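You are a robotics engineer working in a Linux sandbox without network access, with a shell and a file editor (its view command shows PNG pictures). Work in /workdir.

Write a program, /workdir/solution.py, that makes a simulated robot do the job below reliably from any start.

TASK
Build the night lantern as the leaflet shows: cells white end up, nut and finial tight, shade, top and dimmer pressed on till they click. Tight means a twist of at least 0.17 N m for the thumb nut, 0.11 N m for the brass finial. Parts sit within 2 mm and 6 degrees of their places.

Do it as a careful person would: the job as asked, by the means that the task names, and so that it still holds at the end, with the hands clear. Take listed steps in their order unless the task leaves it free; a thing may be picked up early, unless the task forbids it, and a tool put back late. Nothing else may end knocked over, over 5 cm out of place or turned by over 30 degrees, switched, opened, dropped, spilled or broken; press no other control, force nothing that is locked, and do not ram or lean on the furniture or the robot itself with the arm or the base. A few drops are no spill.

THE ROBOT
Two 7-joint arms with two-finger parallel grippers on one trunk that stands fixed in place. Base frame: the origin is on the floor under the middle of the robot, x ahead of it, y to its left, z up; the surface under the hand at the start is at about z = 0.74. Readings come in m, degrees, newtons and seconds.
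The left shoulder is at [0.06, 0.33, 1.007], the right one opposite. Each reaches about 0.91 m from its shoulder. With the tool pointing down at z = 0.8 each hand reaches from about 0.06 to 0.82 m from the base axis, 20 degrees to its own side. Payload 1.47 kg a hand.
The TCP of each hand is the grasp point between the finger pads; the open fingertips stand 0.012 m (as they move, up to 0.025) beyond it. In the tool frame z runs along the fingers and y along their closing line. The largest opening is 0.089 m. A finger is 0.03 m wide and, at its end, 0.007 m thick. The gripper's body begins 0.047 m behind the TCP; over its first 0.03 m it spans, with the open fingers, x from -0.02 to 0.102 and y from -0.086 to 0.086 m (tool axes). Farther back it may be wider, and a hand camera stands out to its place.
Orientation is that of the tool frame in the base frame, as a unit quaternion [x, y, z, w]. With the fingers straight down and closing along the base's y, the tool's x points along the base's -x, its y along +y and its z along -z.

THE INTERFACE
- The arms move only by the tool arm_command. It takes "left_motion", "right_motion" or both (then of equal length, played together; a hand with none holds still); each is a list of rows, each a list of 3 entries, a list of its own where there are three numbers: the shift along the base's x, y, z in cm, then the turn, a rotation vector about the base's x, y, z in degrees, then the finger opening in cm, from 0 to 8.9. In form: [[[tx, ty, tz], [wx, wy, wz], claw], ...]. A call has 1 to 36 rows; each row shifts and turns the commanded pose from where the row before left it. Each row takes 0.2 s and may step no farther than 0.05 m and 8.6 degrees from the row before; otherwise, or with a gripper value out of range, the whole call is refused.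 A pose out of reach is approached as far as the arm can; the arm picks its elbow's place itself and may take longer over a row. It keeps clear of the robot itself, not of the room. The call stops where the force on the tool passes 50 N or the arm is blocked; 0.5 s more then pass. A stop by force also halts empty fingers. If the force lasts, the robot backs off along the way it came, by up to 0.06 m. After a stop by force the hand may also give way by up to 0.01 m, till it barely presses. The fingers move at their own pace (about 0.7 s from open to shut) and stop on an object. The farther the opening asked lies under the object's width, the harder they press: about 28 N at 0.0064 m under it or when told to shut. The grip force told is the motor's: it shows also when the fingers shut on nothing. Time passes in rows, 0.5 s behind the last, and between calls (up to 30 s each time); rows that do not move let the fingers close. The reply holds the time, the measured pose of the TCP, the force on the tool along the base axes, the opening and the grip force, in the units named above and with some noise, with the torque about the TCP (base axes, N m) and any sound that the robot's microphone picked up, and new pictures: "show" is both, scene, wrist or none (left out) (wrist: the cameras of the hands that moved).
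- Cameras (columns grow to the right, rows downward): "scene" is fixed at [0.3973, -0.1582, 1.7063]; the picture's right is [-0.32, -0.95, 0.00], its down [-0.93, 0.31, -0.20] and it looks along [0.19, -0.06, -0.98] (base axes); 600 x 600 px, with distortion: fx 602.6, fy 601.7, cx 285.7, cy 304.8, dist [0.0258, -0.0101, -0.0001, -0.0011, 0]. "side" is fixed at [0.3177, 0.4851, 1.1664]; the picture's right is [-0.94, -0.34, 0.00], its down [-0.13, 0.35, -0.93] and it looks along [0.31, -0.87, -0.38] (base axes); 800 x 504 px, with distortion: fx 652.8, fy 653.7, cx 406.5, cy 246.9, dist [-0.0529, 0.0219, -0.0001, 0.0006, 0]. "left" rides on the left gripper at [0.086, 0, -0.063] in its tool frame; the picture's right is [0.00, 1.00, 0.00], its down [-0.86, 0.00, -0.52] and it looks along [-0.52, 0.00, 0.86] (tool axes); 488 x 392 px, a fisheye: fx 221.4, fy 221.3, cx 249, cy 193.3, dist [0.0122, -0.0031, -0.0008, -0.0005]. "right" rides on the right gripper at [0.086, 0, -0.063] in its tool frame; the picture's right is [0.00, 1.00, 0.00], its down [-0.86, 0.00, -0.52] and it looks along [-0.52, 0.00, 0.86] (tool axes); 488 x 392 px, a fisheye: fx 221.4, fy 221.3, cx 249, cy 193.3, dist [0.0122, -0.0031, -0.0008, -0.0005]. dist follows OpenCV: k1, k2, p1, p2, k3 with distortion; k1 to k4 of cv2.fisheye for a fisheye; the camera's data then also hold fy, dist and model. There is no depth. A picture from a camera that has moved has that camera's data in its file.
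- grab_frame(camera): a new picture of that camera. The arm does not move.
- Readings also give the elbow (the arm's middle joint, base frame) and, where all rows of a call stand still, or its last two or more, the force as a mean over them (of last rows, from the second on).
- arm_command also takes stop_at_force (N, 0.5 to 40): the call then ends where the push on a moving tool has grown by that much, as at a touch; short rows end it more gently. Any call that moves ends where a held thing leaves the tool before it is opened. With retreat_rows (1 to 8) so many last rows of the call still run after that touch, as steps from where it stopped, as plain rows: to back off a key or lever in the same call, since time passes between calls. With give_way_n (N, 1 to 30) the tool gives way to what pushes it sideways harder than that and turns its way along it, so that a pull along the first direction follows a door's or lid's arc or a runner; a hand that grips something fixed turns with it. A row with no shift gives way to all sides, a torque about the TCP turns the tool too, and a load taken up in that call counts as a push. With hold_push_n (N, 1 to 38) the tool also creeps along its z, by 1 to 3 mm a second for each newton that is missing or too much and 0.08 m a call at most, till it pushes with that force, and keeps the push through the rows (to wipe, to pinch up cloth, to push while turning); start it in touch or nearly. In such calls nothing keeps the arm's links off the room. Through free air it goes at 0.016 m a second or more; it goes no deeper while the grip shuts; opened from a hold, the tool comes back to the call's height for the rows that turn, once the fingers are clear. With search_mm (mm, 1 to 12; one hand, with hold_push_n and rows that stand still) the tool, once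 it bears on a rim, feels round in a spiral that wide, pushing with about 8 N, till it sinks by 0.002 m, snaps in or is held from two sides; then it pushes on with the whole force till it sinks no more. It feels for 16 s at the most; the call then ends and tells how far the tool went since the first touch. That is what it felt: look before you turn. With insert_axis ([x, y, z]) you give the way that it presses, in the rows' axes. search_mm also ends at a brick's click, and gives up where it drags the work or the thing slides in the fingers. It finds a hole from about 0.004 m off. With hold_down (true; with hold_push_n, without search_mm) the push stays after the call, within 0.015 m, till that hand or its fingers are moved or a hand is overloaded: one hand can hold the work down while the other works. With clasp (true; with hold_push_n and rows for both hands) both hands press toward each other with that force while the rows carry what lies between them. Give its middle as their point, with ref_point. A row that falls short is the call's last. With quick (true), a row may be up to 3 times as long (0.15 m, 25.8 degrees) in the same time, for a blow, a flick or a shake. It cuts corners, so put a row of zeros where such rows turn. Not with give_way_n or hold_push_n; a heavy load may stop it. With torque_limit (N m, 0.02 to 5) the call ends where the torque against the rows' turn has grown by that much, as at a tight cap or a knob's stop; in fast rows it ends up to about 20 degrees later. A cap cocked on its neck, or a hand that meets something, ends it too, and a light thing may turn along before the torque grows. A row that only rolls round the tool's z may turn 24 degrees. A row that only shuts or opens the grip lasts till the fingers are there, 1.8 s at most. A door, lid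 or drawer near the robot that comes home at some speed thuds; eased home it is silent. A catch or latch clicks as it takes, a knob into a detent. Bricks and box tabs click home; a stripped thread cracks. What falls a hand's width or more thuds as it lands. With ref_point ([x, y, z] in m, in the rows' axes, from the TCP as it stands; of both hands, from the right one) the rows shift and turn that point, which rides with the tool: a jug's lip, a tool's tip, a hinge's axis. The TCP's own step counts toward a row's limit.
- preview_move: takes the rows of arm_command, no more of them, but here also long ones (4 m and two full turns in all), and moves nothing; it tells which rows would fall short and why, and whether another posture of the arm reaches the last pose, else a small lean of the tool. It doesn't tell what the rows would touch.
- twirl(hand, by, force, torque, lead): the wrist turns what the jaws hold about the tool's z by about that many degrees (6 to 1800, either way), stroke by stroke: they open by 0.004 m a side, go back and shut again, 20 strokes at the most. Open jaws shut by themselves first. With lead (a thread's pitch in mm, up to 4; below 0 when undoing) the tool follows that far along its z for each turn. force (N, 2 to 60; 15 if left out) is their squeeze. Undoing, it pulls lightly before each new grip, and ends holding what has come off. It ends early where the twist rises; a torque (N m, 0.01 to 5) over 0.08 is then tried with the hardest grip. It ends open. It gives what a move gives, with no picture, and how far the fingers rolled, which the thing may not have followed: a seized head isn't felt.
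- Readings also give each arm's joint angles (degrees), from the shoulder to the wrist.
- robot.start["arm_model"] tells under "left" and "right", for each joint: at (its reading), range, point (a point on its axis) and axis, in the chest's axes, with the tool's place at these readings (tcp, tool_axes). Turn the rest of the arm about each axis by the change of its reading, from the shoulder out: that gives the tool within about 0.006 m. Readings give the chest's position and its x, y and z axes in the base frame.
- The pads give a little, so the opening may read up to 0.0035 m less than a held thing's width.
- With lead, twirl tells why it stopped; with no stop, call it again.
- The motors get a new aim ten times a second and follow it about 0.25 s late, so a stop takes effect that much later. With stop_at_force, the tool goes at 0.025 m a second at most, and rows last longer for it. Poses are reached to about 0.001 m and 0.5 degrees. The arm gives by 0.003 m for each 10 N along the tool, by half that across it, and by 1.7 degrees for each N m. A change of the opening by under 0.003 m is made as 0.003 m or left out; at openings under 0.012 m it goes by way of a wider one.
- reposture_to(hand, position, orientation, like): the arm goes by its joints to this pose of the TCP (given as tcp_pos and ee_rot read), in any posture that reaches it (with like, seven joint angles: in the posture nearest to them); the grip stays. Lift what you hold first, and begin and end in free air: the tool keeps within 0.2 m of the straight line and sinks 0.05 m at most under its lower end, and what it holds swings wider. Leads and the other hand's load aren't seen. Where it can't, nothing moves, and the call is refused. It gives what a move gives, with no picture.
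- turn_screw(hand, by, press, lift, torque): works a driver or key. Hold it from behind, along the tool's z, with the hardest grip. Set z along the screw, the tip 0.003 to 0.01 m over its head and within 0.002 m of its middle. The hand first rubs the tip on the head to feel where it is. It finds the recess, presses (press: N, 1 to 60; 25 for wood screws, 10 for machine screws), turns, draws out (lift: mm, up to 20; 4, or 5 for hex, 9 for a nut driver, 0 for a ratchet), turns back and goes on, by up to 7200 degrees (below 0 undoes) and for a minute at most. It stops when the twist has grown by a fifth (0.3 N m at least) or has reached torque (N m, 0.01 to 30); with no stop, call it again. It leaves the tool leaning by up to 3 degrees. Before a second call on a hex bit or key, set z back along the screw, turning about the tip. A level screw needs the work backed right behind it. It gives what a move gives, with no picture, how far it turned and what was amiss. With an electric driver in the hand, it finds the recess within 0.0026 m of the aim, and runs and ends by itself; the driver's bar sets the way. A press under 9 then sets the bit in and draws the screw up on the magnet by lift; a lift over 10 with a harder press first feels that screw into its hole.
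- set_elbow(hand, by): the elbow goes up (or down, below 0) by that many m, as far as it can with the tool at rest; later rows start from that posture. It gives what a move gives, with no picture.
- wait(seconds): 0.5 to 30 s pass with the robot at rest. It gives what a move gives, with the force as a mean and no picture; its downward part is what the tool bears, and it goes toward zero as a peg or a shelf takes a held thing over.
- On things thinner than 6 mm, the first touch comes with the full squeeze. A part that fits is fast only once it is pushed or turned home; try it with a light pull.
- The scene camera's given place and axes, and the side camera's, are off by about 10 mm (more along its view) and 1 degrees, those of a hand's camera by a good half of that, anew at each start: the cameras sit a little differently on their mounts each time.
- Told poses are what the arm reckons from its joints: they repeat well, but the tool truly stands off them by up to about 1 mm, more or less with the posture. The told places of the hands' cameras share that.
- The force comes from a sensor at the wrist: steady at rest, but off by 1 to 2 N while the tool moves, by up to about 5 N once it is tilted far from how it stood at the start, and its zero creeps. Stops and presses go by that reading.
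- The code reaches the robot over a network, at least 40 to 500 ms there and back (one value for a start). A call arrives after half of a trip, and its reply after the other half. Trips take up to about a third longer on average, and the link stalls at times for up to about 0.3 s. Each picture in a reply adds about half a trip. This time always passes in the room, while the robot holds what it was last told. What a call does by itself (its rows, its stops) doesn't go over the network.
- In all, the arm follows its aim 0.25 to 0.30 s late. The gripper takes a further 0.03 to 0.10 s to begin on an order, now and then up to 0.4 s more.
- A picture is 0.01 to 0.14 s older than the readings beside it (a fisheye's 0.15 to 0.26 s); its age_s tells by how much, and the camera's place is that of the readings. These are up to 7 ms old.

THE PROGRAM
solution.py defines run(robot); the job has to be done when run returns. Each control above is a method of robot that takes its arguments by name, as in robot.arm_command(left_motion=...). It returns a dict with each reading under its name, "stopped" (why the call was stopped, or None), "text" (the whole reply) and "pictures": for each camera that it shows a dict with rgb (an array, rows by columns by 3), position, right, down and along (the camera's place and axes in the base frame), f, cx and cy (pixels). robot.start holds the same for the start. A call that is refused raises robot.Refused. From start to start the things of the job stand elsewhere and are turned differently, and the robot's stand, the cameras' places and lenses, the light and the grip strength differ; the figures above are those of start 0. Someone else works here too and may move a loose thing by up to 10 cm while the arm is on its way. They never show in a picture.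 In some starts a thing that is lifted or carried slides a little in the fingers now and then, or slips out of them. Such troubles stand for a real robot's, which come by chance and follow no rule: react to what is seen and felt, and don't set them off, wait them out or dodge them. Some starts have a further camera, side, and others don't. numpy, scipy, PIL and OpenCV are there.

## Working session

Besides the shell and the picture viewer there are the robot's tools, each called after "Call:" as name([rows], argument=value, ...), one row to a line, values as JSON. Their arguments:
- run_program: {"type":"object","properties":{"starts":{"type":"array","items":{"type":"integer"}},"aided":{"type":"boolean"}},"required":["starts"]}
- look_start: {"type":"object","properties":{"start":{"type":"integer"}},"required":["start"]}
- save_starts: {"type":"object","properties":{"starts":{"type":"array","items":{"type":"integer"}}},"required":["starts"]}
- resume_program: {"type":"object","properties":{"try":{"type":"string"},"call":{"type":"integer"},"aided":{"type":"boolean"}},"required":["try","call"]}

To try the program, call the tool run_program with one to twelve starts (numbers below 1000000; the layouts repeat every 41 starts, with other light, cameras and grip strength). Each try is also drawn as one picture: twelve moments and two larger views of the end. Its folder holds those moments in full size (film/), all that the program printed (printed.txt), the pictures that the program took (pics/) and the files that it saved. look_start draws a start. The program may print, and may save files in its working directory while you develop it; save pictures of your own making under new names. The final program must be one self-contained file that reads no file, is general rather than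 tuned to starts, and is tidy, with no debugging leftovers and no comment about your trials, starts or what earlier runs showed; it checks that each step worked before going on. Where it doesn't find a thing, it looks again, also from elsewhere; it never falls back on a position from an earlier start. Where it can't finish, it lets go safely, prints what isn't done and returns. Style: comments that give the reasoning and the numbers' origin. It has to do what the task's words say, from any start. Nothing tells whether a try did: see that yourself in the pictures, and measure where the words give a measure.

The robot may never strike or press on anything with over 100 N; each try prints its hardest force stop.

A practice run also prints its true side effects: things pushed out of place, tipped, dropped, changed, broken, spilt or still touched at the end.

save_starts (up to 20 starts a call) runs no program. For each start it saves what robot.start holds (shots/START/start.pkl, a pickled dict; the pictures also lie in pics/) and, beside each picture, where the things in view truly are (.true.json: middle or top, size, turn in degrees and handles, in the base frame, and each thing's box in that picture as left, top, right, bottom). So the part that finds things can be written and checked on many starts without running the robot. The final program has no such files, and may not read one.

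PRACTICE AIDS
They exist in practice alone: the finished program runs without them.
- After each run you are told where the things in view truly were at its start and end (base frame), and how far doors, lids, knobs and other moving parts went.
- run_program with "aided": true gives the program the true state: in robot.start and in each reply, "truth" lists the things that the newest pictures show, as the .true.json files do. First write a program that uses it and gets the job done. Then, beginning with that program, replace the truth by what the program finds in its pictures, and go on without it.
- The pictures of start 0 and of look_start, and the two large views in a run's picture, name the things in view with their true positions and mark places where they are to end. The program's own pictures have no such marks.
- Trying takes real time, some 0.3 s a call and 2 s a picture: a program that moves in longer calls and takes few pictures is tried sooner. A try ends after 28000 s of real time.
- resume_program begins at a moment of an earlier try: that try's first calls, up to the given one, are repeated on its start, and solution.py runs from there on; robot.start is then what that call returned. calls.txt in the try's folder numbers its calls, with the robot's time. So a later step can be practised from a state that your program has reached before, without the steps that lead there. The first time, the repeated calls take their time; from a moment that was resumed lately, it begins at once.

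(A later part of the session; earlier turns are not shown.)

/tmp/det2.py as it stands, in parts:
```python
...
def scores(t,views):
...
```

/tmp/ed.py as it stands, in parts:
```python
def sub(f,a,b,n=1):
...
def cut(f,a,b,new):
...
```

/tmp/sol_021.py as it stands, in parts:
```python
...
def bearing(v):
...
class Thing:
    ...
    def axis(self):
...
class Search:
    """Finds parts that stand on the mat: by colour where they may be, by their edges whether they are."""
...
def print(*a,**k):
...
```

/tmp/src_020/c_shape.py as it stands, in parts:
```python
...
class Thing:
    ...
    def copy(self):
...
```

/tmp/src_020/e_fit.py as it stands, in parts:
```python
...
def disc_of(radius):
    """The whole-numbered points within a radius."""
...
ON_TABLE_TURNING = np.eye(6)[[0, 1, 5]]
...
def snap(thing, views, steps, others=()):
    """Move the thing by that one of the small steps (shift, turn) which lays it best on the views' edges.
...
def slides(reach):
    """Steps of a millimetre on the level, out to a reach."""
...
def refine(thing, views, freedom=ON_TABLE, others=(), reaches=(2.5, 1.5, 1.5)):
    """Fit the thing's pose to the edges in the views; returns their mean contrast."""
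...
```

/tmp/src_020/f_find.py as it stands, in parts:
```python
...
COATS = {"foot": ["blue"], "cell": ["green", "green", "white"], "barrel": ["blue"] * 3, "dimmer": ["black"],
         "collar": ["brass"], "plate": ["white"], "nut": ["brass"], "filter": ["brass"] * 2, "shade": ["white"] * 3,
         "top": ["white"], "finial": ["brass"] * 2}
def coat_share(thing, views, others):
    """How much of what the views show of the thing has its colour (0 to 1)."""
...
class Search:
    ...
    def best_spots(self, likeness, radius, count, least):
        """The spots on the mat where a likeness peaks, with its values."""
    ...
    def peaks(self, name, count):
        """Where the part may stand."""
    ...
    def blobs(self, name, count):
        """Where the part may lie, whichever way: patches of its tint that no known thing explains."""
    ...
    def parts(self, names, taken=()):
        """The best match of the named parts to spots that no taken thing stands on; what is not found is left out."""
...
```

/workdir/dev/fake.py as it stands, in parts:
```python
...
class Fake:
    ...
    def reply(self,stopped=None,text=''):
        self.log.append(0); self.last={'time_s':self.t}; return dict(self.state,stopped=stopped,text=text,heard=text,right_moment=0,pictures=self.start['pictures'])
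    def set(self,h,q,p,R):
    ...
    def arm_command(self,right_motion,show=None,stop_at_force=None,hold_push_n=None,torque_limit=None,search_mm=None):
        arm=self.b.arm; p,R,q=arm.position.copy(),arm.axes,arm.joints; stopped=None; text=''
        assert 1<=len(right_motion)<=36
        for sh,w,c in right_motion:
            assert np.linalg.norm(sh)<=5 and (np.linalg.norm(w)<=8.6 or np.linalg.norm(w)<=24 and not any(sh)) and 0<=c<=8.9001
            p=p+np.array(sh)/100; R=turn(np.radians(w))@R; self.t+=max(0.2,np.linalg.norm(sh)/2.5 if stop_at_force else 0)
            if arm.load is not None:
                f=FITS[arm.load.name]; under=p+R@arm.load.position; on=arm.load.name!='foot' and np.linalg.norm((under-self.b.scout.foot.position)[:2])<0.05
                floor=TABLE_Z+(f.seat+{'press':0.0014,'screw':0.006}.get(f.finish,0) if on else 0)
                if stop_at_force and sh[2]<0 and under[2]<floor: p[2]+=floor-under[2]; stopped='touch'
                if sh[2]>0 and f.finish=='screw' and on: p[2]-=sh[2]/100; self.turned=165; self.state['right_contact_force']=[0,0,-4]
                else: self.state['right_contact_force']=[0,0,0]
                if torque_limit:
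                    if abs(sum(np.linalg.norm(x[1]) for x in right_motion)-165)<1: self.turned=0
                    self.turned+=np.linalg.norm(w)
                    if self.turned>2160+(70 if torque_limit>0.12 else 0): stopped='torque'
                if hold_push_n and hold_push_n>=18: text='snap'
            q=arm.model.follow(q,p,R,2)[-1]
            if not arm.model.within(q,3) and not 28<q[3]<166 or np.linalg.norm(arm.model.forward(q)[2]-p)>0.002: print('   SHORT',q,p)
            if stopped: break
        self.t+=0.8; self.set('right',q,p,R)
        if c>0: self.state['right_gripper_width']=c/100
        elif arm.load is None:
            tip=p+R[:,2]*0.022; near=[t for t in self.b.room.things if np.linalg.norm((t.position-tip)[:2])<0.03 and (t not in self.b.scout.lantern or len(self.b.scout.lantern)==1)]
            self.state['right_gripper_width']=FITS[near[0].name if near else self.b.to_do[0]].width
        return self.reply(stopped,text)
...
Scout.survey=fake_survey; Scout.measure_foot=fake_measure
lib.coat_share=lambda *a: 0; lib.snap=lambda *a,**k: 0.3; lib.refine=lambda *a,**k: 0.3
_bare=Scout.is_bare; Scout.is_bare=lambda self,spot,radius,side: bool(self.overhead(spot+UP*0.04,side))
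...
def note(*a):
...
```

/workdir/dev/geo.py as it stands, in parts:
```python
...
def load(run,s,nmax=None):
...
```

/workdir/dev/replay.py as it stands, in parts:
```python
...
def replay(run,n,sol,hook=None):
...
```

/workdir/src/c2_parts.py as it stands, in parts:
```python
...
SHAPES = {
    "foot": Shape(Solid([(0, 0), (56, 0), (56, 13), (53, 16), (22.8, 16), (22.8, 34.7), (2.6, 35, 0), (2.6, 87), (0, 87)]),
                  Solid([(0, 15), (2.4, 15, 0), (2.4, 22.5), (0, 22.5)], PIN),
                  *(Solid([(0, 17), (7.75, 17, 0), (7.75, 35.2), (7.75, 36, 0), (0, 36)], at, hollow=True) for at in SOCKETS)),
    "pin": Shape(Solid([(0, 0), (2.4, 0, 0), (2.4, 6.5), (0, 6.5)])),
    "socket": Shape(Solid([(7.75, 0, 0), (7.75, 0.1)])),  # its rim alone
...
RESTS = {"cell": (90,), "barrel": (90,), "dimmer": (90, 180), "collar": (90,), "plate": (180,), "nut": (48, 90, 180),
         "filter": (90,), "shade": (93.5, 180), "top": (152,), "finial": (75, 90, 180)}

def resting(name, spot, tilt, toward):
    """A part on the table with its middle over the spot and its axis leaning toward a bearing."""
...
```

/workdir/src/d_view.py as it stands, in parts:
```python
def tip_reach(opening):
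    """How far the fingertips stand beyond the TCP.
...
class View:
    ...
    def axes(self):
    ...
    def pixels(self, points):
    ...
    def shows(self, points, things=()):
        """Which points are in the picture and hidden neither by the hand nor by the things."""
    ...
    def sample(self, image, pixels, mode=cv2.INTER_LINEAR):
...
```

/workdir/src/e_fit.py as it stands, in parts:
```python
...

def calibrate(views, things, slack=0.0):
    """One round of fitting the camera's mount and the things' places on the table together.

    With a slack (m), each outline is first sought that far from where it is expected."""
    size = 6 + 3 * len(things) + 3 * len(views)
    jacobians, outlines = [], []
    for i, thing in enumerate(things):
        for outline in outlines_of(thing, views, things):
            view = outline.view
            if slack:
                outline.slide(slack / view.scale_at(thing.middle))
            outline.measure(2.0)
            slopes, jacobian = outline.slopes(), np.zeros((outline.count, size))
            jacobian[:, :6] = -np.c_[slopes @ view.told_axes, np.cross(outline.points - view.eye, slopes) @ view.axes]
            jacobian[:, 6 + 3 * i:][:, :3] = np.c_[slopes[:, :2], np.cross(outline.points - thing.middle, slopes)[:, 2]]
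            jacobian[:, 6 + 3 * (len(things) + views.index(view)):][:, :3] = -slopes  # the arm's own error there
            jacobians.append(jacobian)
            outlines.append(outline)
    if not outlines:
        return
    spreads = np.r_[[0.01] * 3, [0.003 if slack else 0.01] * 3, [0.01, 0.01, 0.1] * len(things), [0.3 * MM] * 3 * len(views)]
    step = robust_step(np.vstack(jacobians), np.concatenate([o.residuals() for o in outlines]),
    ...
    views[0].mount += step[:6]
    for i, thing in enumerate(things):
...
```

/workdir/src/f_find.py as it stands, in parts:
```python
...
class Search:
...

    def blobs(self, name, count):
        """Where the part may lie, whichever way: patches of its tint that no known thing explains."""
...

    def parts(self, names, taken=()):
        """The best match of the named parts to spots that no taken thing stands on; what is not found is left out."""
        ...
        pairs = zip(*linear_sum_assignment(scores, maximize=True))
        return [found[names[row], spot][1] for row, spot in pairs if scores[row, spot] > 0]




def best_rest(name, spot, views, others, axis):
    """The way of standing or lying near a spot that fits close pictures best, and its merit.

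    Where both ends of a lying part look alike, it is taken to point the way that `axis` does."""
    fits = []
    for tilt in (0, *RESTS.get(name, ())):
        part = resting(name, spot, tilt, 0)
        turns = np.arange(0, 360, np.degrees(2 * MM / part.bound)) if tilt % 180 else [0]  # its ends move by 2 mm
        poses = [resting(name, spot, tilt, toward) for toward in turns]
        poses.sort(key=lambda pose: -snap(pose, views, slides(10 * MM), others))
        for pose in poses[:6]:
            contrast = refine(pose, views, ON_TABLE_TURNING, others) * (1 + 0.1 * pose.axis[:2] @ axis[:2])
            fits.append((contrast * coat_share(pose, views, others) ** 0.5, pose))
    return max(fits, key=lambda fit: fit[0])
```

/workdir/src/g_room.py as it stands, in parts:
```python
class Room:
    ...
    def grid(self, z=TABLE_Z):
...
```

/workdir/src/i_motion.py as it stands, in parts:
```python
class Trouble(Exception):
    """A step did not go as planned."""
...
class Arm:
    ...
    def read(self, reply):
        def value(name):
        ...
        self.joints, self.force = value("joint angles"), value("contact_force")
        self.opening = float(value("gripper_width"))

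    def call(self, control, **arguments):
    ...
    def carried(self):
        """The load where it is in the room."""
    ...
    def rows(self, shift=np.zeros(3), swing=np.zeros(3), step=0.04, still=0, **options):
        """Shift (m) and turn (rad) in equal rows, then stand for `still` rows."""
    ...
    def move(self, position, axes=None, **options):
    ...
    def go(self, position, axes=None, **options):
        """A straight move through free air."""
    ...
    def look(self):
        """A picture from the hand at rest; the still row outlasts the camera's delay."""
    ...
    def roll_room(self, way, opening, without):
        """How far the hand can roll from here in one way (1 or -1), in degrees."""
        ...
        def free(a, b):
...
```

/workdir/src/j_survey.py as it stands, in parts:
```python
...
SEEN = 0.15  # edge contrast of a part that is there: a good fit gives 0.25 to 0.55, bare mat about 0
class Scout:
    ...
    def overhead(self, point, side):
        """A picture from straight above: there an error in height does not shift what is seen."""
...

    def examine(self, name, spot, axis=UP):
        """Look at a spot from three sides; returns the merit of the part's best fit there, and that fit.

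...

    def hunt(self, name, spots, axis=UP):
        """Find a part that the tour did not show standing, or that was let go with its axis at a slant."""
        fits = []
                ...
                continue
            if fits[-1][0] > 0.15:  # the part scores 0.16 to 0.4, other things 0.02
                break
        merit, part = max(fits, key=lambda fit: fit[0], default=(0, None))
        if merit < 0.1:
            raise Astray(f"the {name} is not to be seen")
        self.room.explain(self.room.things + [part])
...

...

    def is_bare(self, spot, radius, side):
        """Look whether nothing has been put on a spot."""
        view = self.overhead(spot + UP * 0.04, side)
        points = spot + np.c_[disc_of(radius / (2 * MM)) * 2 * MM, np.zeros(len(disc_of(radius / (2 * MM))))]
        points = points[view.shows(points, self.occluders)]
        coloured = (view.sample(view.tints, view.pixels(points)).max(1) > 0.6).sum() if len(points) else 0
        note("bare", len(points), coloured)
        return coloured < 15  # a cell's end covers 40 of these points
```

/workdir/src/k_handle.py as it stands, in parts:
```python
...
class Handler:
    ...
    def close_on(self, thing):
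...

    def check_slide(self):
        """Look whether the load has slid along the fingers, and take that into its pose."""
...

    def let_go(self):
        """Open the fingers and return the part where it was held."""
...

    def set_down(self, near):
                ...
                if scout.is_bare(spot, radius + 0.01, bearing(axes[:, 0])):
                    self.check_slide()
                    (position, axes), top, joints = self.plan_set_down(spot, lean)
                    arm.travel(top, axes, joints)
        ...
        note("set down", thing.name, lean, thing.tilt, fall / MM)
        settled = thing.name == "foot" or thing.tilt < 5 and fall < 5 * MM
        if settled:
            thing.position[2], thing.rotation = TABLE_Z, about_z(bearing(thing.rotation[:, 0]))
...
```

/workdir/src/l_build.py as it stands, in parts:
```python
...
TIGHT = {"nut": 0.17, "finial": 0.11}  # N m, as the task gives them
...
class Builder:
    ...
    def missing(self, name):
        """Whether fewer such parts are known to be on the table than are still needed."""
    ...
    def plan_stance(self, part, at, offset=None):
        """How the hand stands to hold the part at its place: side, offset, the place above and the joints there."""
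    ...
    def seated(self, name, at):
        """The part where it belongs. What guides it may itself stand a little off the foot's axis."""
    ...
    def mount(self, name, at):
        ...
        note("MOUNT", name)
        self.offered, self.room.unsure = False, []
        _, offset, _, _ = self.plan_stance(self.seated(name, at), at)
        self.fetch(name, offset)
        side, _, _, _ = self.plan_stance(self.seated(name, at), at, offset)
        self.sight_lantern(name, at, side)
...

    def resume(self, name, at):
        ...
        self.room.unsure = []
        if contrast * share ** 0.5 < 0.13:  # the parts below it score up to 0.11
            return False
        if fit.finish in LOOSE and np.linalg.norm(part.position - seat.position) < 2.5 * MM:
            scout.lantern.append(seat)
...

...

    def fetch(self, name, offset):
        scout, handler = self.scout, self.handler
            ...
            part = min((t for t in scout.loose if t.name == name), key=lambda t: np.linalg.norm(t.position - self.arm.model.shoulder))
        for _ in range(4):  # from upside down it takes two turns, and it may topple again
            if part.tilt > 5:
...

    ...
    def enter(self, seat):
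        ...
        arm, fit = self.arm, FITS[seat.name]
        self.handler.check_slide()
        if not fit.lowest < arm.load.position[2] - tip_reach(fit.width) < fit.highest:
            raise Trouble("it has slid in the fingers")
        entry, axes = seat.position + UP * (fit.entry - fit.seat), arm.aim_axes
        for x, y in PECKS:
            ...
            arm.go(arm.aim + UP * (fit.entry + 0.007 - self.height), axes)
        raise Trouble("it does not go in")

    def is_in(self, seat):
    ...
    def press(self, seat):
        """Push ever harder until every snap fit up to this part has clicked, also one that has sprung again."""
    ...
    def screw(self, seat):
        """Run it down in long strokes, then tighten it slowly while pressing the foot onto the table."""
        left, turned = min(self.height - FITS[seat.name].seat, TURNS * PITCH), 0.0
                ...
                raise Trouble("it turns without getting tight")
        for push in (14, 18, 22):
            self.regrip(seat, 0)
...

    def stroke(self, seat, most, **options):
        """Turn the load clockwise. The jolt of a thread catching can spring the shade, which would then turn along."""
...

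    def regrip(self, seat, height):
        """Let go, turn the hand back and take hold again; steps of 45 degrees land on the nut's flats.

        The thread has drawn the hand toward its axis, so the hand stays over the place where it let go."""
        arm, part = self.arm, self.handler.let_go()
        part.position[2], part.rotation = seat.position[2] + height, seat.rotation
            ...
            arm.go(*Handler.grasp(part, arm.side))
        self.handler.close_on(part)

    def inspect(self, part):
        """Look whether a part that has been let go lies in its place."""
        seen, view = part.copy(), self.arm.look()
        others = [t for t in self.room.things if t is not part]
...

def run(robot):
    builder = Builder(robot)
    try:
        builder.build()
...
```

```bash
cd /workdir; cp -r src /tmp/src_021; cat > /tmp/e1.py <<'E'
import sys; sys.path.insert(0,'/tmp')
from ed import *
# rests
sub('src/c2_parts.py','"finial": (75, 90, 180)}','"finial": (77, 90, 136, 180)}')
# shift_along
sub('src/e_fit.py','def calibrate(','''def shift_along(thing, view, way, others):
    """How far a picture shows the thing to be from its pose along one way, and its contrast there."""
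    way, near, far = np.r_[way, 0, 0, 0][None], thing.copy(), thing.copy()
    snap(far, [view], np.arange(-18, 19)[:, None] * MM * way, others)
    contrasts = [refine(fit, [view], way, others) for fit in (near, far)]
    # Another edge must not be taken for it, nor grain for the black dimmer: the far fit has to be clearly better.
    seen, contrast = (far, contrasts[1]) if contrasts[1] > max(0.2, 1.25 * contrasts[0]) else (near, contrasts[0])
    note("shift", thing.name, (seen.position - thing.position) @ way[0, :3] / MM, contrasts)
    return float((seen.position - thing.position) @ way[0, :3]), contrast


def calibrate(''')
# hunting spots
cut('src/f_find.py','    def blobs(','    def parts(','''    def hints(self, name):
        """Where a missing part may be: where it would stand, then any patch of its tint that nothing explains."""
        room, shape = self.room, SHAPES[name]
        standing = [part.position for part, _ in self.peaks(name, 12) if all(gap(part, t) > -4 * MM for t in room.things)][:2]
        tint = self.maps[0][..., list(TINTS).index(COATS[name][0])] * (room.X[:, None] > room.front + 0.01)  # wood looks like brass
        for thing in room.things:
            tint[np.linalg.norm((room.grid() - thing.middle)[..., :2], axis=-1) < thing.shape.radius + 6 * MM] = 0
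        size = np.hypot(shape.radius, shape.height / 2)
        near, wide = (cv2.GaussianBlur(tint, (0, 0), share * size / room.CELL) for share in (0.5, 1.5))
        lying = [spot for spot, _ in self.best_spots(near - 2 * wide, size, 4, 0.02)]
        return standing + [spot for spot in lying if all(np.linalg.norm(spot - other) > 8 * MM for other in standing)]

''')
sub('src/f_find.py','''            if scores[row, spot] > 0]
''','',0) if False else None
cut('src/f_find.py','\n\n\n\ndef best_rest',None,'''

def best_rest(name, spot, views, others, axis):
    """The way of standing or lying near a spot that fits close pictures best, and its merit.

    Where both ends of a part look alike, it is taken to point the way that `axis` does."""
    fits = []
    for tilt in (0, *RESTS.get(name, ())):
        part = resting(name, spot, tilt, 0)
        turns = np.arange(0, 360, np.degrees(2 * MM / part.bound)) if tilt % 180 else [0]  # its ends move by 2 mm
        poses = [resting(name, spot, tilt, toward) for toward in turns]
        poses.sort(key=lambda pose: -snap(pose, views, slides(15 * MM), others))
        for pose in poses[:6]:
            contrast = refine(pose, views, ON_TABLE_TURNING, others) * (1 + 0.1 * pose.axis @ axis)
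            fits.append((contrast * coat_share(pose, views, others) ** 0.5, pose))
    return max(fits, key=lambda fit: fit[0])

''')
sub('src/j_survey.py','def examine(self, name, spot, axis=UP):','def examine(self, name, spot, axis):')
sub('src/j_survey.py','def hunt(self, name, spots, axis=UP):','def hunt(self, name, spots, axis=np.zeros(3)):')
sub('src/j_survey.py','''            if fits[-1][0] > 0.15:  # the part scores 0.16 to 0.4, other things 0.02
                break
        merit, part = max(fits, key=lambda fit: fit[0], default=(0, None))
        if merit < 0.1:
''','''            if fits[-1][0] > 0.2:  # the part scores 0.16 to 0.4, other things up to 0.11
                break
        merit, part = max(fits, key=lambda fit: fit[0], default=(0, None))
        if merit < max(0.09, 0.14 - 0.01 * self.arm.retries):
''')
cut('src/j_survey.py','    def is_bare(',None,'''    def is_bare(self, spot, radius, side):
        """Look whether nothing has been put on a spot."""
        view = self.overhead(spot + UP * 0.04, side)
        points = spot + disc_of(radius / (2 * MM)) * 2 * MM @ np.eye(3)[:2]
        for shift in np.vstack([np.zeros(3), np.eye(3), -np.eye(3)]) * 0.015:  # the load may have slid by that much
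            points = points[view.shows(points + shift, self.occluders)]
        coloured = (view.sample(view.tints, view.pixels(points)).max(1) > 0.6).sum() if len(points) else 0
        note("bare", len(points), coloured)
        return coloured < 15  # a cell's end covers 40 of these points
''')
cut('src/k_handle.py','    def check_slide(','    def let_go(','''    def check_load(self):
        """Look whether the load is held as it should be, and take a slide along the fingers into its pose."""
        arm, view = self.arm, self.arm.look()
        slide, contrast = shift_along(arm.carried(), view, arm.axes[:, 2], self.room.things)
        if abs(slide) > 1.5 * MM:  # the fit's own scatter
            arm.load.position[2] += slide
        return contrast > 0.07  # the black dimmer gives 0.12 and more, a part that is held askew 0.03

''')
sub('src/k_handle.py','''                    self.check_slide()
''','''                    seen = self.check_load()
''')
sub('src/k_handle.py','''        settled = thing.name == "foot" or thing.tilt < 5 and fall < 5 * MM
''','''        settled = thing.name == "foot" or seen and thing.name not in scout.fallen and thing.tilt < 5 and fall < 5 * MM
''')
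sub('src/l_build.py','''        self.offered, self.room.unsure = False, []
        _, offset, _, _ = self.plan_stance(self.seated(name, at), at)
        self.fetch(name, offset)
''','''        part = self.find(name)
        self.offered, self.room.unsure = False, []
        _, offset, _, _ = self.plan_stance(self.seated(name, at), at)
        self.fetch(part, offset)
''')
sub('src/l_build.py','''        if contrast * share ** 0.5 < 0.13:  # the parts below it score up to 0.11
            return False
''','''        # The part scores 0.12 and more, those below it up to 0.11; it is ever likelier here while the table does not show it.
        if contrast * share ** 0.5 < max(0.08, 0.17 - 0.02 * arm.retries):
            return False
''')
cut('src/l_build.py','    def fetch(','        for _ in range(4):','''    def find(self, name):
        scout = self.scout
        if self.missing(name):
            return scout.hunt(name, scout.search.hints(name))
        return min((t for t in scout.loose if t.name == name), key=lambda t: np.linalg.norm(t.position - self.arm.model.shoulder))

    def fetch(self, part, offset):
        """Take a part with the hand upright, standing it up or bringing it closer first where need be."""
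        handler = self.handler
''')
sub('src/l_build.py','''        self.handler.check_slide()
        if not fit.lowest < arm.load.position[2] - tip_reach(fit.width) < fit.highest:
            raise Trouble("it has slid in the fingers")
''','''        if not (self.handler.check_load() and fit.lowest < arm.load.position[2] - tip_reach(fit.width) < fit.highest):
            raise Trouble("it has slid in the fingers")
''')
sub('src/l_build.py','''        raise Trouble("it does not go in")
''','''        if seat.name == "dimmer" and seat.name in self.scout.fallen:  # it looks the same upside down, so that is what it is
            arm.load.move(np.r_[0, 0, 0, np.pi, 0, 0])
        raise Trouble("it does not go in")
''')
sub('src/l_build.py','"""Run it down in long strokes, then tighten it slowly while pressing the foot onto the table."""','"""Run it down in long strokes, then tighten it slowly."""')
cut('src/l_build.py','        for push in (14, 18, 22):','    def stroke(','''        # Half as much again as is asked, or less where the fingers slip before that.
        if not any(self.tighten(seat, margin * TIGHT[seat.name]) for margin in (1.5, 1.4, 1.25)):
            raise Trouble("it does not get tight")

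    def tighten(self, seat, twist):
        """Turn by 3 degrees at a time, each worth 0.04 N m once it bears; returns whether the wrist then felt the twist.

        The foot's own weight keeps it from turning along. A harder push would slide the fingers down onto the part below."""
        arm = self.arm
        zero = self.regrip(seat, 0)
        for _ in range(int(min(90, arm.roll_room(1, arm.load_width, self.scout.lantern)) / 3)):
            self.press(seat)
            arm.rows(swing=arm.aim_axes[:, 2] * np.radians(3), still=1, hold_push_n=2)
            note("twist", arm.twist - zero, arm.opening / MM, self.height / MM, arm.force)
            if arm.twist - zero > twist:
                return True
        return False

''')
sub('src/l_build.py','''        The thread has drawn the hand toward its axis, so the hand stays over the place where it let go."""''','''        The thread has drawn the hand toward its axis, so the hand stays over the place where it let go.
        Returns the twist that the wrist reads with the fingers free."""''')
sub('src/l_build.py','''        self.handler.close_on(part)

    def inspect''','''        zero = arm.twist
        self.handler.close_on(part)
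        return zero

    def inspect''')
cut('src/l_build.py','        seen, view = part.copy(), self.arm.look()','\n\ndef run(','''        rise, contrast = shift_along(part, self.arm.look(), UP, [t for t in self.room.things if t is not part])
        if contrast < SEEN or rise > 3 * MM:
            raise Trouble("it does not lie in its place")
''')
sub('src/i_motion.py','''        self.opening = float(value("gripper_width"))
''','''        self.opening, self.twist = float(value("gripper_width")), float(value("moment")[2])
''')
# fake
sub('dev/fake.py','right_moment=0,','right_moment=[0,0,max(0,self.turned-2150)*0.012*(self.b.arm.load is not None) if hasattr(self,"b") else 0],')
sub('dev/fake.py',"                if hold_push_n and hold_push_n>=18","                elif hold_push_n==2: self.turned+=np.linalg.norm(w)\n                if hold_push_n and hold_push_n>=18")
sub('dev/fake.py',"lib.refine=lambda *a,**k: 0.3","lib.refine=lambda *a,**k: 0.3; lib.shift_along=lambda *a: (0,0.3)")
E
python3 /tmp/e1.py && python3 dev/build.py l dev/logger.py dev/devtail.py; cat dev/lib.py | head -30; export OMP_NUM_THREADS=1 OPENBLAS_NUM_THREADS=1; timeout 200 python3 dev/fake.py 1 8
```

```text
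1953 lines
import sys,glob; sys.path.insert(0,'/workdir/dev')
from common import *
for _f in sorted(glob.glob('/workdir/src/*.py'),key=lambda f:f.split('/')[-1].replace('c2','cz')):
    exec(compile(open(_f).read(),_f,'exec'))
np.set_printoptions(precision=2,suppress=True,linewidth=200)
NAME={'lantern foot':'foot','green cell':'cell','battery barrel':'barrel','brass collar':'collar','light plate':'plate','amber filter':'filter','thumb nut':'nut','lantern shade':'shade','lantern top':'top','brass finial':'finial','dimmer cap':'dimmer'}
def things_of(T): return [Thing(NAME[t['name']],[*t['centre'][:2],0.74],about_z(t['yaw'])) for t in T if t['name'] in NAME]
def true_wall(s): return [t for t in truth(s) if t['name'] in('anchor winch','foremast')][0]['centre'][1]-0.665
def hand_of(r,h): return (np.array(r[h+'_tcp_pos']),Rotation.from_quat(r[h+'_ee_rot']).as_matrix(),r[h+'_gripper_width'])
def room_picture(room):
    h=room.heights(0); im=cv2.applyColorMap(np.uint8(np.clip(h/0.28,0,1)**0.5*255),cv2.COLORMAP_VIRIDIS)
    im[:,int((room.wall-room.Y[0])/room.CELL)]=(0,0,255)
    return im[::-1,::-1].copy()
class FakeRobot:
    class Refused(Exception): pass
    def __init__(self,s): self.start=start(s)
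SURVEYS=sorted(glob.glob('/workdir/runs/01[456]_start*'))
def load_views(run,limit=None,mount=None):
    st,log=pickle.load(open(run+'/log.pkl','rb')); mount=np.zeros(6) if mount is None else mount
    views=[View(r['pictures']['right'],mount,hand_of(r,'right')) for n,kw,r in log if not isinstance(r,str) and r.get('pictures') and 'right' in r['pictures']]
    return int(run.split('start')[-1]),st,views[:limit],mount
def note(*a): pass
1 left [] calls 424 t 732 cpu 24.5 strokes 14 ['collar lean 25', 'plate lean 15']
8 left [] calls 418 t 714 cpu 16.9 strokes 14 ['oblique 45', 'collar lean 35', 'plate lean 25']
```

```bash
cd /workdir; export OMP_NUM_THREADS=1 OPENBLAS_NUM_THREADS=1; cat > /tmp/h1.py <<'E'
import sys; sys.path.insert(0,'/workdir/dev')
from replay import *
import lib,time
np.set_printoptions(precision=2,suppress=True,linewidth=200)
run,n=sys.argv[1],int(sys.argv[2])
def hook(G,b):
    old=G['best_rest']
    def br(name,spot,views,others,axis):
        t=time.process_time()
        m,p=lib.best_rest(name,spot,views,others,axis*(abs(axis[2]-1)>1e-9))
        r=old(name,spot,views,others,axis)
        print(b.arm.robot.i,name,'spot',spot[:2]*1e3,'new',round(m,2),p.middle*1e3,round(p.tilt),round(lib.bearing(p.axis)),'old',round(r[0],2),r[1].middle*1e3,round(r[1].tilt),'cpu',round(time.process_time()-t,1),flush=True)
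        return r
    G['best_rest']=br
    ob=G['Search'].blobs
    def bl(self,name,count):
        r=ob(self,name,count); print('blobs',[x[:2]*1e3 for x in r],'hints',[x[:2]*1e3 for x in lib.Search.hints(self,name)]); return r
    G['Search'].blobs=bl
G,b=replay(run,n,'/tmp/sol_021.py',hook)
E
(timeout 550 python3 /tmp/h1.py 021_start15 360 > /tmp/h15.txt 2>&1 &  timeout 550 python3 /tmp/h1.py 021_start21 600 > /tmp/h21.txt 2>&1; wait); cat /tmp/h15.txt /tmp/h21.txt | cut -c1-420
```

```text
cell: the foot is not where it was
cell: the cell slipped out of the fingers
blobs [array([ 588., -202.])] hints [array([ 832., -198.]), array([ 832., -180.]), array([ 588., -202.])]
96 cell spot [ 588. -202.] new 0.27 [ 594.42 -204.13  747.2 ] 90 -30 old 0.27 [ 594.42 -204.13  747.2 ] 90 cpu 6.1
cell: the cell slipped out of the fingers
blobs [array([576., -42.])] hints [array([568., -46.]), array([ 832., -196.]), array([576., -42.])]
171 cell spot [576. -42.] new 0.24 [570.19 -45.57 747.2 ] 90 -150 old 0.24 [570.19 -45.57 747.2 ] 90 cpu 7.0
collar: the collar slipped out of the fingers
blobs [array([430.,  56.]), array([ 646., -536.]), array([ 510., -536.]), array([ 576., -536.])] hints [array([452.,  42.]), array([430.,  56.]), array([ 646., -536.]), array([ 510., -536.]), array([ 576., -536.])]
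312 collar spot [430.  56.] new 0.06 [444.69  46.74 745.95] 0 0 old 0.02 [439.63  50.71 745.95] 0 cpu 17.6
collar: the collar is not to be seen
blobs [array([ 776., -224.]), array([436.,  62.]), array([466.,  20.]), array([ 514., -534.])] hints [array([450.,  42.]), array([ 776., -224.]), array([436.,  62.]), array([466.,  20.]), array([ 514., -534.])]
336 collar spot [ 776. -224.] new 0.02 [ 772.06 -225.93  770.  ] 90 159 old 0.02 [ 770.45 -224.85  770.  ] 90 cpu 18.4
346 collar spot [436.  62.] new 0.04 [445.06  48.2  745.95] 0 0 old 0.02 [440.82  52.95 745.95] 0 cpu 17.4
355 collar spot [466.  20.] new 0.07 [457.24  33.99 745.95] 0 0 old 0.03 [468.24  25.   770.  ] 90 cpu 18.7
collar: the collar is not to be seen
top: it has slid in the fingers
finial: the fingers did not close on the finial
finial: the finial slipped out of the fingers
blobs [array([ 688., -328.]), array([ 294., -152.]), array([ 694., -486.]), array([ 566., -486.])] hints [array([ 686., -326.]), array([ 692., -482.]), array([ 566., -486.]), array([ 632., -486.])]
432 finial spot [ 688. -328.] new 0.31 [ 686.9  -323.92  755.73] 136 -58 old 0.18 [ 685.25 -321.45  754.1 ] 0 cpu 13.3
finial: it does not go in
blobs [array([ 644., -256.]), array([ 694., -488.]), array([ 566., -488.]), array([ 612., -488.])] hints [array([ 644., -260.]), array([ 694., -488.]), array([ 566., -488.]), array([ 612., -488.])]
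559 finial spot [ 644. -256.] new 0.3 [ 644.23 -257.48  754.1 ] 180 0 old 0.3 [ 644.23 -257.48  754.1 ] 180 cpu 14.5
588 finial spot [ 644.17 -257.86] new 0.16 [ 644.26 -257.94  752.5 ] 90 31 old 0.16 [ 644.26 -257.94  752.5 ] 90 cpu 14.2
```

Call:
run_program(starts=[8,15,44,45,48,50,51,53,64,67,68,70])

```text
start 8: the simulator could not run this start; take another

start 15: the program ran to its end; ended at 3410 s after 1775 calls; force stops 0; side effects: none; picture: runs/024_start15/film.png
truly, at the start (base frame, m): lantern foot middle [0.525, -0.209, 0.783], turned 170.0 degrees; green cell middle [0.6, -0.029, 0.765], turned 18.0 degrees; green cell middle [0.526, -0.079, 0.765], turned 49.0 degrees; green cell middle [0.639, -0.194, 0.765], turned 39.0 degrees; battery barrel middle [0.685, 0.051, 0.766], turned -5.0 degrees; brass collar middle [0.453, 0.041, 0.746], turned 139.0 degrees; light plate middle [0.702, -0.057, 0.747], turned 173.0 degrees; amber filter middle [0.748, -0.235, 0.757], turned -45.0 degrees; thumb nut middle [0.76, -0.347, 0.748], turned -19.0 degrees; lantern shade middle [0.67, -0.413, 0.766], turned -157.0 degrees; lantern top middle [0.45, -0.338, 0.753], turned -39.0 degrees; brass finial middle [0.576, -0.354, 0.754], turned 176.0 degrees; dimmer cap middle [0.773, -0.065, 0.747], turned -147.0 degrees; anchor winch middle [0.525, 0.115, 0.747], turned -90.0 degrees; deck crane middle [0.525, 0.2, 0.755], turned -90.0 degrees; foremast middle [0.625, 0.115, 0.771], turned -90.0 degrees
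truly, at the end (base frame, m): lantern foot middle [0.431, -0.154, 0.783], turned -179.0 degrees; green cell middle [0.42, -0.148, 0.781], turned 156.0 degrees; green cell middle [0.431, -0.166, 0.781], turned -41.0 degrees; green cell middle [0.441, -0.147, 0.781], turned 177.0 degrees; battery barrel middle [0.431, -0.153, 0.782], turned 18.0 degrees; brass collar middle [0.431, -0.153, 0.762], turned 150.0 degrees; light plate middle [0.432, -0.154, 0.815], turned -173.0 degrees; amber filter middle [0.432, -0.154, 0.834], turned -29.0 degrees; thumb nut middle [0.431, -0.154, 0.825], turned -9.0 degrees; lantern shade middle [0.432, -0.154, 0.843], turned -170.0 degrees; lantern top middle [0.432, -0.154, 0.876], turned -102.0 degrees; brass finial middle [0.432, -0.154, 0.895], turned 2.0 degrees; dimmer cap middle [0.43, -0.111, 0.764], turned -114.0 degrees; crane tower middle [0.525, 0.28, 0.755], turned -90.0 degrees; model hull middle [0.615, 0.356, 0.802], turned -90.0 degrees; deck crane middle [0.525, 0.2, 0.755], turned -90.0 degrees
cell: the foot is not where it was
barrel: the barrel slipped out of the fingers
finial: it does not get tight
finial: it does not get tight
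finial: it does not get tight
finial: it does not get tight
finial: it does not get tight
finial: it does not get tight
finial: it does not get tight
finial: it does not get tight
finial: it does not get tight
finial: it does not get tight
Not done: finial.

start 44: the program did not end by itself; ended at 241 s after 124 calls; force stops 0; side effects: lamp barrel is still touched; picture: runs/024_start44/film.png
truly, at the start (base frame, m): lantern foot middle [0.519, -0.308, 0.783], turned 0.0 degrees; green cell middle [0.628, 0.038, 0.765], turned -145.0 degrees; green cell middle [0.402, -0.028, 0.765], turned -63.0 degrees; green cell middle [0.5, -0.154, 0.765], turned 145.0 degrees; battery barrel middle [0.445, 0.09, 0.766], turned -146.0 degrees; brass collar middle [0.658, 0.105, 0.746], turned 175.0 degrees; light plate middle [0.599, -0.126, 0.747], turned -46.0 degrees; amber filter middle [0.726, -0.077, 0.757], turned 164.0 degrees; thumb nut middle [0.382, -0.208, 0.748], turned -80.0 degrees; lantern shade middle [0.711, -0.179, 0.766], turned 120.0 degrees; lantern top middle [0.718, -0.389, 0.753], turned -138.0 degrees; brass finial middle [0.614, -0.348, 0.754], turned 47.0 degrees; dimmer cap middle [0.697, -0.314, 0.747], turned 178.0 degrees; anchor winch middle [0.475, 0.165, 0.747], turned -90.0 degrees; foremast middle [0.575, 0.165, 0.771], turned -90.0 degrees; deck crane middle [0.475, 0.25, 0.755], turned -90.0 degrees
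truly, at the end (base frame, m): lantern foot middle [0.519, -0.308, 0.783], turned 0.0 degrees; green cell middle [0.53, -0.314, 0.781], turned -23.0 degrees; green cell middle [0.519, -0.295, 0.781], turned 177.0 degrees; green cell middle [0.509, -0.314, 0.781], turned -96.0 degrees; battery barrel middle [0.445, -0.265, 0.841], turned -146.0 degrees; brass collar middle [0.658, 0.105, 0.746], turned 175.0 degrees; light plate middle [0.599, -0.126, 0.747], turned -46.0 degrees; amber filter middle [0.726, -0.077, 0.757], turned 164.0 degrees; thumb nut middle [0.382, -0.208, 0.748], turned -80.0 degrees; lantern shade middle [0.711, -0.179, 0.766], turned 120.0 degrees; lantern top middle [0.718, -0.389, 0.753], turned -138.0 degrees; brass finial middle [0.614, -0.348, 0.754], turned 47.0 degrees; dimmer cap middle [0.697, -0.314, 0.747], turned 178.0 degrees; crane tower middle [0.475, 0.33, 0.755], turned -90.0 degrees; model hull middle [0.565, 0.406, 0.802], turned -90.0 degrees; deck crane middle [0.475, 0.25, 0.755], turned -90.0 degrees
cell: the cell slipped out of the fingers

start 45: the program ran to its end; ended at 3146 s after 1813 calls; force stops 0; side effects: none; picture: runs/024_start45/film.png
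truly, at the start (base frame, m): lantern foot middle [0.599, -0.278, 0.783], turned -90.0 degrees; green cell middle [0.501, -0.174, 0.765], turned -84.0 degrees; green cell middle [0.349, -0.217, 0.765], turned 13.0 degrees; green cell middle [0.43, -0.346, 0.765], turned 175.0 degrees; battery barrel middle [0.736, -0.216, 0.766], turned 68.0 degrees; brass collar middle [0.741, -0.028, 0.746], turned -139.0 degrees; light plate middle [0.618, -0.043, 0.747], turned 87.0 degrees; amber filter middle [0.622, -0.181, 0.757], turned 166.0 degrees; thumb nut middle [0.461, -0.466, 0.748], turned 173.0 degrees; lantern shade middle [0.432, -0.205, 0.766], turned 11.0 degrees; lantern top middle [0.496, -0.338, 0.753], turned 98.0 degrees; brass finial middle [0.601, -0.432, 0.754], turned -159.0 degrees; dimmer cap middle [0.661, -0.507, 0.747], turned -44.0 degrees; anchor winch middle [0.475, 0.065, 0.747], turned -90.0 degrees; foremast middle [0.575, 0.065, 0.771], turned -90.0 degrees; deck crane middle [0.475, 0.15, 0.755], turned -90.0 degrees
truly, at the end (base frame, m): lantern foot middle [0.599, -0.277, 0.783], turned -120.0 degrees; green cell middle [0.589, -0.283, 0.781], turned 6.0 degrees; green cell middle [0.61, -0.283, 0.781], turned 133.0 degrees; green cell middle [0.6, -0.265, 0.781], turned -96.0 degrees; battery barrel middle [0.599, -0.277, 0.782], turned 7.0 degrees; brass collar middle [0.599, -0.276, 0.762], turned -110.0 degrees; light plate middle [0.6, -0.278, 0.815], turned -9.0 degrees; amber filter middle [0.6, -0.279, 0.834], turned 87.0 degrees; thumb nut middle [0.599, -0.277, 0.825], turned -54.0 degrees; lantern shade middle [0.6, -0.278, 0.843], turned -145.0 degrees; lantern top middle [0.6, -0.278, 0.876], turned -8.0 degrees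; brass finial middle [0.6, -0.278, 0.895], turned 31.0 degrees; dimmer cap middle [0.562, -0.256, 0.764], turned 128.0 degrees; model hull middle [0.565, 0.306, 0.802], turned -90.0 degrees; crane tower middle [0.475, 0.23, 0.755], turned -90.0 degrees; deck crane middle [0.475, 0.15, 0.755], turned -90.0 degrees
collar: the collar slipped out of the fingers
finial: it does not get tight
finial: it does not get tight
finial: it does not get tight
finial: it does not get tight
finial: it does not get tight
finial: it does not get tight
finial: it does not get tight
finial: it does not get tight
finial: it does not get tight
finial: it does not get tight
Not done: finial.

start 48: the simulator could not run this start; take another

start 50: the program ran to its end; ended at 3156 s after 1734 calls; force stops 0; side effects: none; picture: runs/024_start50/film.png
truly, at the start (base frame, m): lantern foot middle [0.568, -0.214, 0.783], turned -88.0 degrees; green cell middle [0.356, -0.042, 0.765], turned 18.0 degrees; green cell middle [0.474, -0.068, 0.765], turned 111.0 degrees; green cell middle [0.617, -0.3, 0.765], turned -158.0 degrees; battery barrel middle [0.564, -0.035, 0.766], turned -153.0 degrees; brass collar middle [0.37, -0.127, 0.746], turned -44.0 degrees; light plate middle [0.467, 0.046, 0.747], turned 112.0 degrees; amber filter middle [0.674, -0.28, 0.757], turned -88.0 degrees; thumb nut middle [0.458, -0.284, 0.748], turned -91.0 degrees; lantern shade middle [0.603, -0.407, 0.766], turned -80.0 degrees; lantern top middle [0.49, -0.491, 0.753], turned 144.0 degrees; brass finial middle [0.559, -0.338, 0.754], turned -70.0 degrees; dimmer cap middle [0.47, -0.209, 0.747], turned 83.0 degrees; foremast middle [0.575, 0.115, 0.771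], turned -90.0 degrees; anchor winch middle [0.475, 0.115, 0.747], turned -90.0 degrees; deck crane middle [0.475, 0.2, 0.755], turned -90.0 degrees
truly, at the end (base frame, m): lantern foot middle [0.571, -0.214, 0.783], turned -101.0 degrees; green cell middle [0.583, -0.216, 0.781], turned 159.0 degrees; green cell middle [0.566, -0.202, 0.781], turned -139.0 degrees; green cell middle [0.563, -0.223, 0.781], turned -49.0 degrees; battery barrel middle [0.571, -0.214, 0.782], turned -2.0 degrees; brass collar middle [0.57, -0.214, 0.762], turned -59.0 degrees; light plate middle [0.571, -0.214, 0.815], turned 95.0 degrees; amber filter middle [0.572, -0.214, 0.834], turned -104.0 degrees; thumb nut middle [0.571, -0.214, 0.825], turned 72.0 degrees; lantern shade middle [0.571, -0.214, 0.843], turned 76.0 degrees; lantern top middle [0.571, -0.214, 0.876], turned 180.0 degrees; brass finial middle [0.571, -0.214, 0.895], turned 157.0 degrees; dimmer cap middle [0.528, -0.206, 0.764], turned 160.0 degrees; crane tower middle [0.475, 0.28, 0.755], turned -90.0 degrees; model hull middle [0.565, 0.356, 0.802], turned -90.0 degrees; deck crane middle [0.475, 0.2, 0.755], turned -90.0 degrees
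barrel: the barrel is not where it was
finial: it does not get tight
finial: it does not get tight
finial: it does not get tight
finial: it does not get tight
finial: it does not get tight
finial: it does not get tight
finial: it does not get tight
finial: it does not get tight
finial: it does not get tight
finial: it does not get tight
Not done: finial.

start 51: the program ran to its end; ended at 3012 s after 1751 calls; force stops 0; side effects: none; picture: runs/024_start51/film.png
truly, at the start (base frame, m): lantern foot middle [0.569, -0.144, 0.783], turned -90.0 degrees; green cell middle [0.625, 0.019, 0.765], turned -94.0 degrees; green cell middle [0.575, -0.028, 0.765], turned 30.0 degrees; green cell middle [0.488, -0.201, 0.765], turned -150.0 degrees; battery barrel middle [0.372, 0.021, 0.766], turned -13.0 degrees; brass collar middle [0.688, -0.1, 0.746], turned -158.0 degrees; light plate middle [0.702, 0.095, 0.747], turned -3.0 degrees; amber filter middle [0.43, -0.187, 0.757], turned -82.0 degrees; thumb nut middle [0.487, -0.265, 0.748], turned 165.0 degrees; lantern shade middle [0.659, -0.267, 0.766], turned 65.0 degrees; lantern top middle [0.602, -0.409, 0.753], turned -124.0 degrees; brass finial middle [0.427, -0.25, 0.754], turned 66.0 degrees; dimmer cap middle [0.566, -0.247, 0.747], turned -6.0 degrees; anchor winch middle [0.475, 0.165, 0.747], turned -90.0 degrees; foremast middle [0.575, 0.165, 0.771], turned -90.0 degrees; deck crane middle [0.475, 0.25, 0.755], turned -90.0 degrees
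truly, at the end (base frame, m): lantern foot middle [0.486, -0.128, 0.783], turned -89.0 degrees; green cell middle [0.48, -0.139, 0.781], turned 13.0 degrees; green cell middle [0.479, -0.118, 0.781], turned 137.0 degrees; green cell middle [0.499, -0.128, 0.781], turned -148.0 degrees; battery barrel middle [0.487, -0.128, 0.782], turned -54.0 degrees; brass collar middle [0.486, -0.128, 0.762], turned -166.0 degrees; light plate middle [0.487, -0.128, 0.815], turned -81.0 degrees; amber filter middle [0.488, -0.128, 0.834], turned -156.0 degrees; thumb nut middle [0.486, -0.128, 0.825], turned 174.0 degrees; lantern shade middle [0.487, -0.128, 0.843], turned -78.0 degrees; lantern top middle [0.487, -0.128, 0.876], turned 109.0 degrees; brass finial middle [0.487, -0.128, 0.895], turned 83.0 degrees; dimmer cap middle [0.443, -0.129, 0.764], turned -48.0 degrees; crane tower middle [0.475, 0.33, 0.755], turned -90.0 degrees; model hull middle [0.565, 0.406, 0.802], turned -90.0 degrees; deck crane middle [0.475, 0.25, 0.755], turned -90.0 degrees
cell: the foot is not where it was
finial: it does not get tight
finial: it does not get tight
finial: it does not get tight
finial: it does not get tight
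finial: it does not get tight
finial: it does not get tight
finial: it does not get tight
finial: it does not get tight
finial: it does not get tight
finial: it does not get tight
Not done: finial.

start 53: the simulator could not run this start; take another

start 64: the program ran to its end; ended at 2109 s after 798 calls; force stops 0; side effects: none; picture: runs/024_start64/film.png
truly, at the start (base frame, m): lantern foot middle [0.513, -0.28, 0.783], turned 15.0 degrees; green cell middle [0.402, -0.053, 0.765], turned -33.0 degrees; green cell middle [0.459, -0.157, 0.765], turned 2.0 degrees; green cell middle [0.414, -0.263, 0.765], turned 150.0 degrees; battery barrel middle [0.515, -0.058, 0.766], turned 4.0 degrees; brass collar middle [0.661, -0.048, 0.746], turned -157.0 degrees; light plate middle [0.709, -0.321, 0.747], turned -75.0 degrees; amber filter middle [0.659, -0.199, 0.757], turned 122.0 degrees; thumb nut middle [0.48, -0.384, 0.748], turned 155.0 degrees; lantern shade middle [0.644, -0.479, 0.766], turned -150.0 degrees; lantern top middle [0.544, -0.449, 0.753], turned 26.0 degrees; brass finial middle [0.622, -0.34, 0.754], turned 25.0 degrees; dimmer cap middle [0.603, -0.118, 0.747], turned 53.0 degrees; anchor winch middle [0.475, 0.115, 0.747], turned -90.0 degrees; foremast middle [0.575, 0.115, 0.771], turned -90.0 degrees; deck crane middle [0.475, 0.2, 0.755], turned -90.0 degrees
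truly, at the end (base frame, m): lantern foot middle [0.514, -0.279, 0.783], turned 13.0 degrees; green cell middle [0.526, -0.283, 0.781], turned 85.0 degrees; green cell middle [0.506, -0.288, 0.781], turned 121.0 degrees; green cell middle [0.512, -0.267, 0.781], turned 44.0 degrees; battery barrel middle [0.515, -0.279, 0.782], turned 0.0 degrees; brass collar middle [0.515, -0.279, 0.762], turned -158.0 degrees; light plate middle [0.515, -0.28, 0.815], turned -82.0 degrees; amber filter middle [0.516, -0.28, 0.834], turned 121.0 degrees; thumb nut middle [0.514, -0.279, 0.825], turned 165.0 degrees; lantern shade middle [0.609, -0.323, 0.766], turned 153.0 degrees; lantern top middle [0.609, -0.323, 0.799], turned -33.0 degrees; brass finial middle [0.609, -0.323, 0.818], turned -131.0 degrees; dimmer cap middle [0.524, -0.321, 0.764], turned -7.0 degrees; crane tower middle [0.475, 0.28, 0.755], turned -90.0 degrees; model hull middle [0.565, 0.356, 0.802], turned -90.0 degrees; deck crane middle [0.475, 0.2, 0.755], turned -90.0 degrees
finial: it did not click
finial: the finial is not where it was
finial: the finial is not to be seen
finial: the finial is not to be seen
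finial: the finial is not to be seen
finial: the finial is not to be seen
finial: the finial is not to be seen
finial: the finial is not to be seen
finial: the finial is not to be seen
finial: the finial is not to be seen
Not done: finial.

start 67: the program ran to its end; ended at 2992 s after 1795 calls; force stops 0; side effects: none; picture: runs/024_start67/film.png
truly, at the start (base frame, m): lantern foot middle [0.581, -0.127, 0.783], turned 6.0 degrees; green cell middle [0.554, 0.122, 0.765], turned 75.0 degrees; green cell middle [0.534, 0.0, 0.765], turned -173.0 degrees; green cell middle [0.437, -0.231, 0.765], turned -31.0 degrees; battery barrel middle [0.619, 0.021, 0.766], turned 85.0 degrees; brass collar middle [0.447, 0.021, 0.746], turned 99.0 degrees; light plate middle [0.714, 0.123, 0.747], turned -50.0 degrees; amber filter middle [0.716, -0.18, 0.757], turned 178.0 degrees; thumb nut middle [0.484, -0.129, 0.748], turned -74.0 degrees; lantern shade middle [0.662, -0.245, 0.766], turned 85.0 degrees; lantern top middle [0.583, -0.333, 0.753], turned -122.0 degrees; brass finial middle [0.38, -0.183, 0.754], turned 68.0 degrees; dimmer cap middle [0.524, -0.344, 0.747], turned -90.0 degrees; anchor winch middle [0.475, 0.165, 0.747], turned -90.0 degrees; foremast middle [0.575, 0.165, 0.771], turned -90.0 degrees; deck crane middle [0.475, 0.25, 0.755], turned -90.0 degrees
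truly, at the end (base frame, m): lantern foot middle [0.584, -0.127, 0.783], turned -9.0 degrees; green cell middle [0.593, -0.134, 0.781], turned 82.0 degrees; green cell middle [0.572, -0.132, 0.781], turned -59.0 degrees; green cell middle [0.586, -0.115, 0.781], turned -159.0 degrees; battery barrel middle [0.584, -0.128, 0.782], turned 34.0 degrees; brass collar middle [0.584, -0.128, 0.762], turned 85.0 degrees; light plate middle [0.584, -0.128, 0.815], turned -134.0 degrees; amber filter middle [0.584, -0.128, 0.834], turned 99.0 degrees; thumb nut middle [0.584, -0.127, 0.825], turned -106.0 degrees; lantern shade middle [0.584, -0.128, 0.843], turned -111.0 degrees; lantern top middle [0.584, -0.128, 0.876], turned 128.0 degrees; brass finial middle [0.584, -0.128, 0.895], turned -95.0 degrees; dimmer cap middle [0.577, -0.169, 0.764], turned 171.0 degrees; crane tower middle [0.475, 0.33, 0.755], turned -90.0 degrees; model hull middle [0.565, 0.406, 0.802], turned -90.0 degrees; deck crane middle [0.475, 0.25, 0.755], turned -90.0 degrees
shade: it does not go in
finial: it does not get tight
finial: it does not get tight
finial: it does not get tight
finial: it does not get tight
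finial: it does not get tight
finial: it does not get tight
finial: it does not get tight
finial: it does not get tight
finial: it does not get tight
finial: it does not get tight
Not done: finial.

start 68: the program ran to its end; ended at 2570 s after 1612 calls; force stops 0; side effects: none; picture: runs/024_start68/film.png
truly, at the start (base frame, m): lantern foot middle [0.593, -0.105, 0.783], turned 33.0 degrees; green cell middle [0.733, 0.118, 0.765], turned 96.0 degrees; green cell middle [0.613, 0.003, 0.765], turned 106.0 degrees; green cell middle [0.571, -0.314, 0.765], turned -166.0 degrees; battery barrel middle [0.428, -0.06, 0.766], turned -91.0 degrees; brass collar middle [0.739, -0.049, 0.746], turned -24.0 degrees; light plate middle [0.51, -0.232, 0.747], turned 66.0 degrees; amber filter middle [0.35, -0.061, 0.757], turned -106.0 degrees; thumb nut middle [0.617, -0.311, 0.748], turned 155.0 degrees; lantern shade middle [0.713, -0.281, 0.766], turned 97.0 degrees; lantern top middle [0.353, -0.279, 0.753], turned 108.0 degrees; brass finial middle [0.357, -0.167, 0.754], turned 82.0 degrees; dimmer cap middle [0.445, -0.436, 0.747], turned -80.0 degrees; anchor winch middle [0.475, 0.165, 0.747], turned -90.0 degrees; foremast middle [0.575, 0.165, 0.771], turned -90.0 degrees; deck crane middle [0.475, 0.25, 0.755], turned -90.0 degrees
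truly, at the end (base frame, m): lantern foot middle [0.595, -0.105, 0.783], turned 26.0 degrees; green cell middle [0.607, -0.106, 0.781], turned 78.0 degrees; green cell middle [0.588, -0.115, 0.781], turned -136.0 degrees; green cell middle [0.59, -0.094, 0.781], turned 100.0 degrees; battery barrel middle [0.595, -0.105, 0.782], turned -99.0 degrees; brass collar middle [0.595, -0.104, 0.762], turned -30.0 degrees; light plate middle [0.595, -0.105, 0.815], turned 59.0 degrees; amber filter middle [0.596, -0.105, 0.834], turned -114.0 degrees; thumb nut middle [0.595, -0.105, 0.825], turned -96.0 degrees; lantern shade middle [0.595, -0.105, 0.843], turned 103.0 degrees; lantern top middle [0.595, -0.105, 0.876], turned -99.0 degrees; brass finial middle [0.595, -0.105, 0.895], turned 39.0 degrees; dimmer cap middle [0.614, -0.144, 0.764], turned 131.0 degrees; crane tower middle [0.475, 0.33, 0.755], turned -90.0 degrees; model hull middle [0.565, 0.406, 0.802], turned -90.0 degrees; deck crane middle [0.475, 0.25, 0.755], turned -90.0 degrees
finial: the finial is not where it was
finial: it does not get tight
finial: it does not get tight
finial: it does not get tight
finial: it does not get tight
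finial: it does not get tight
finial: it does not get tight
finial: it does not get tight
finial: it does not get tight
finial: it does not get tight
Not done: finial.

start 70: the simulator could not run this start; take another
```

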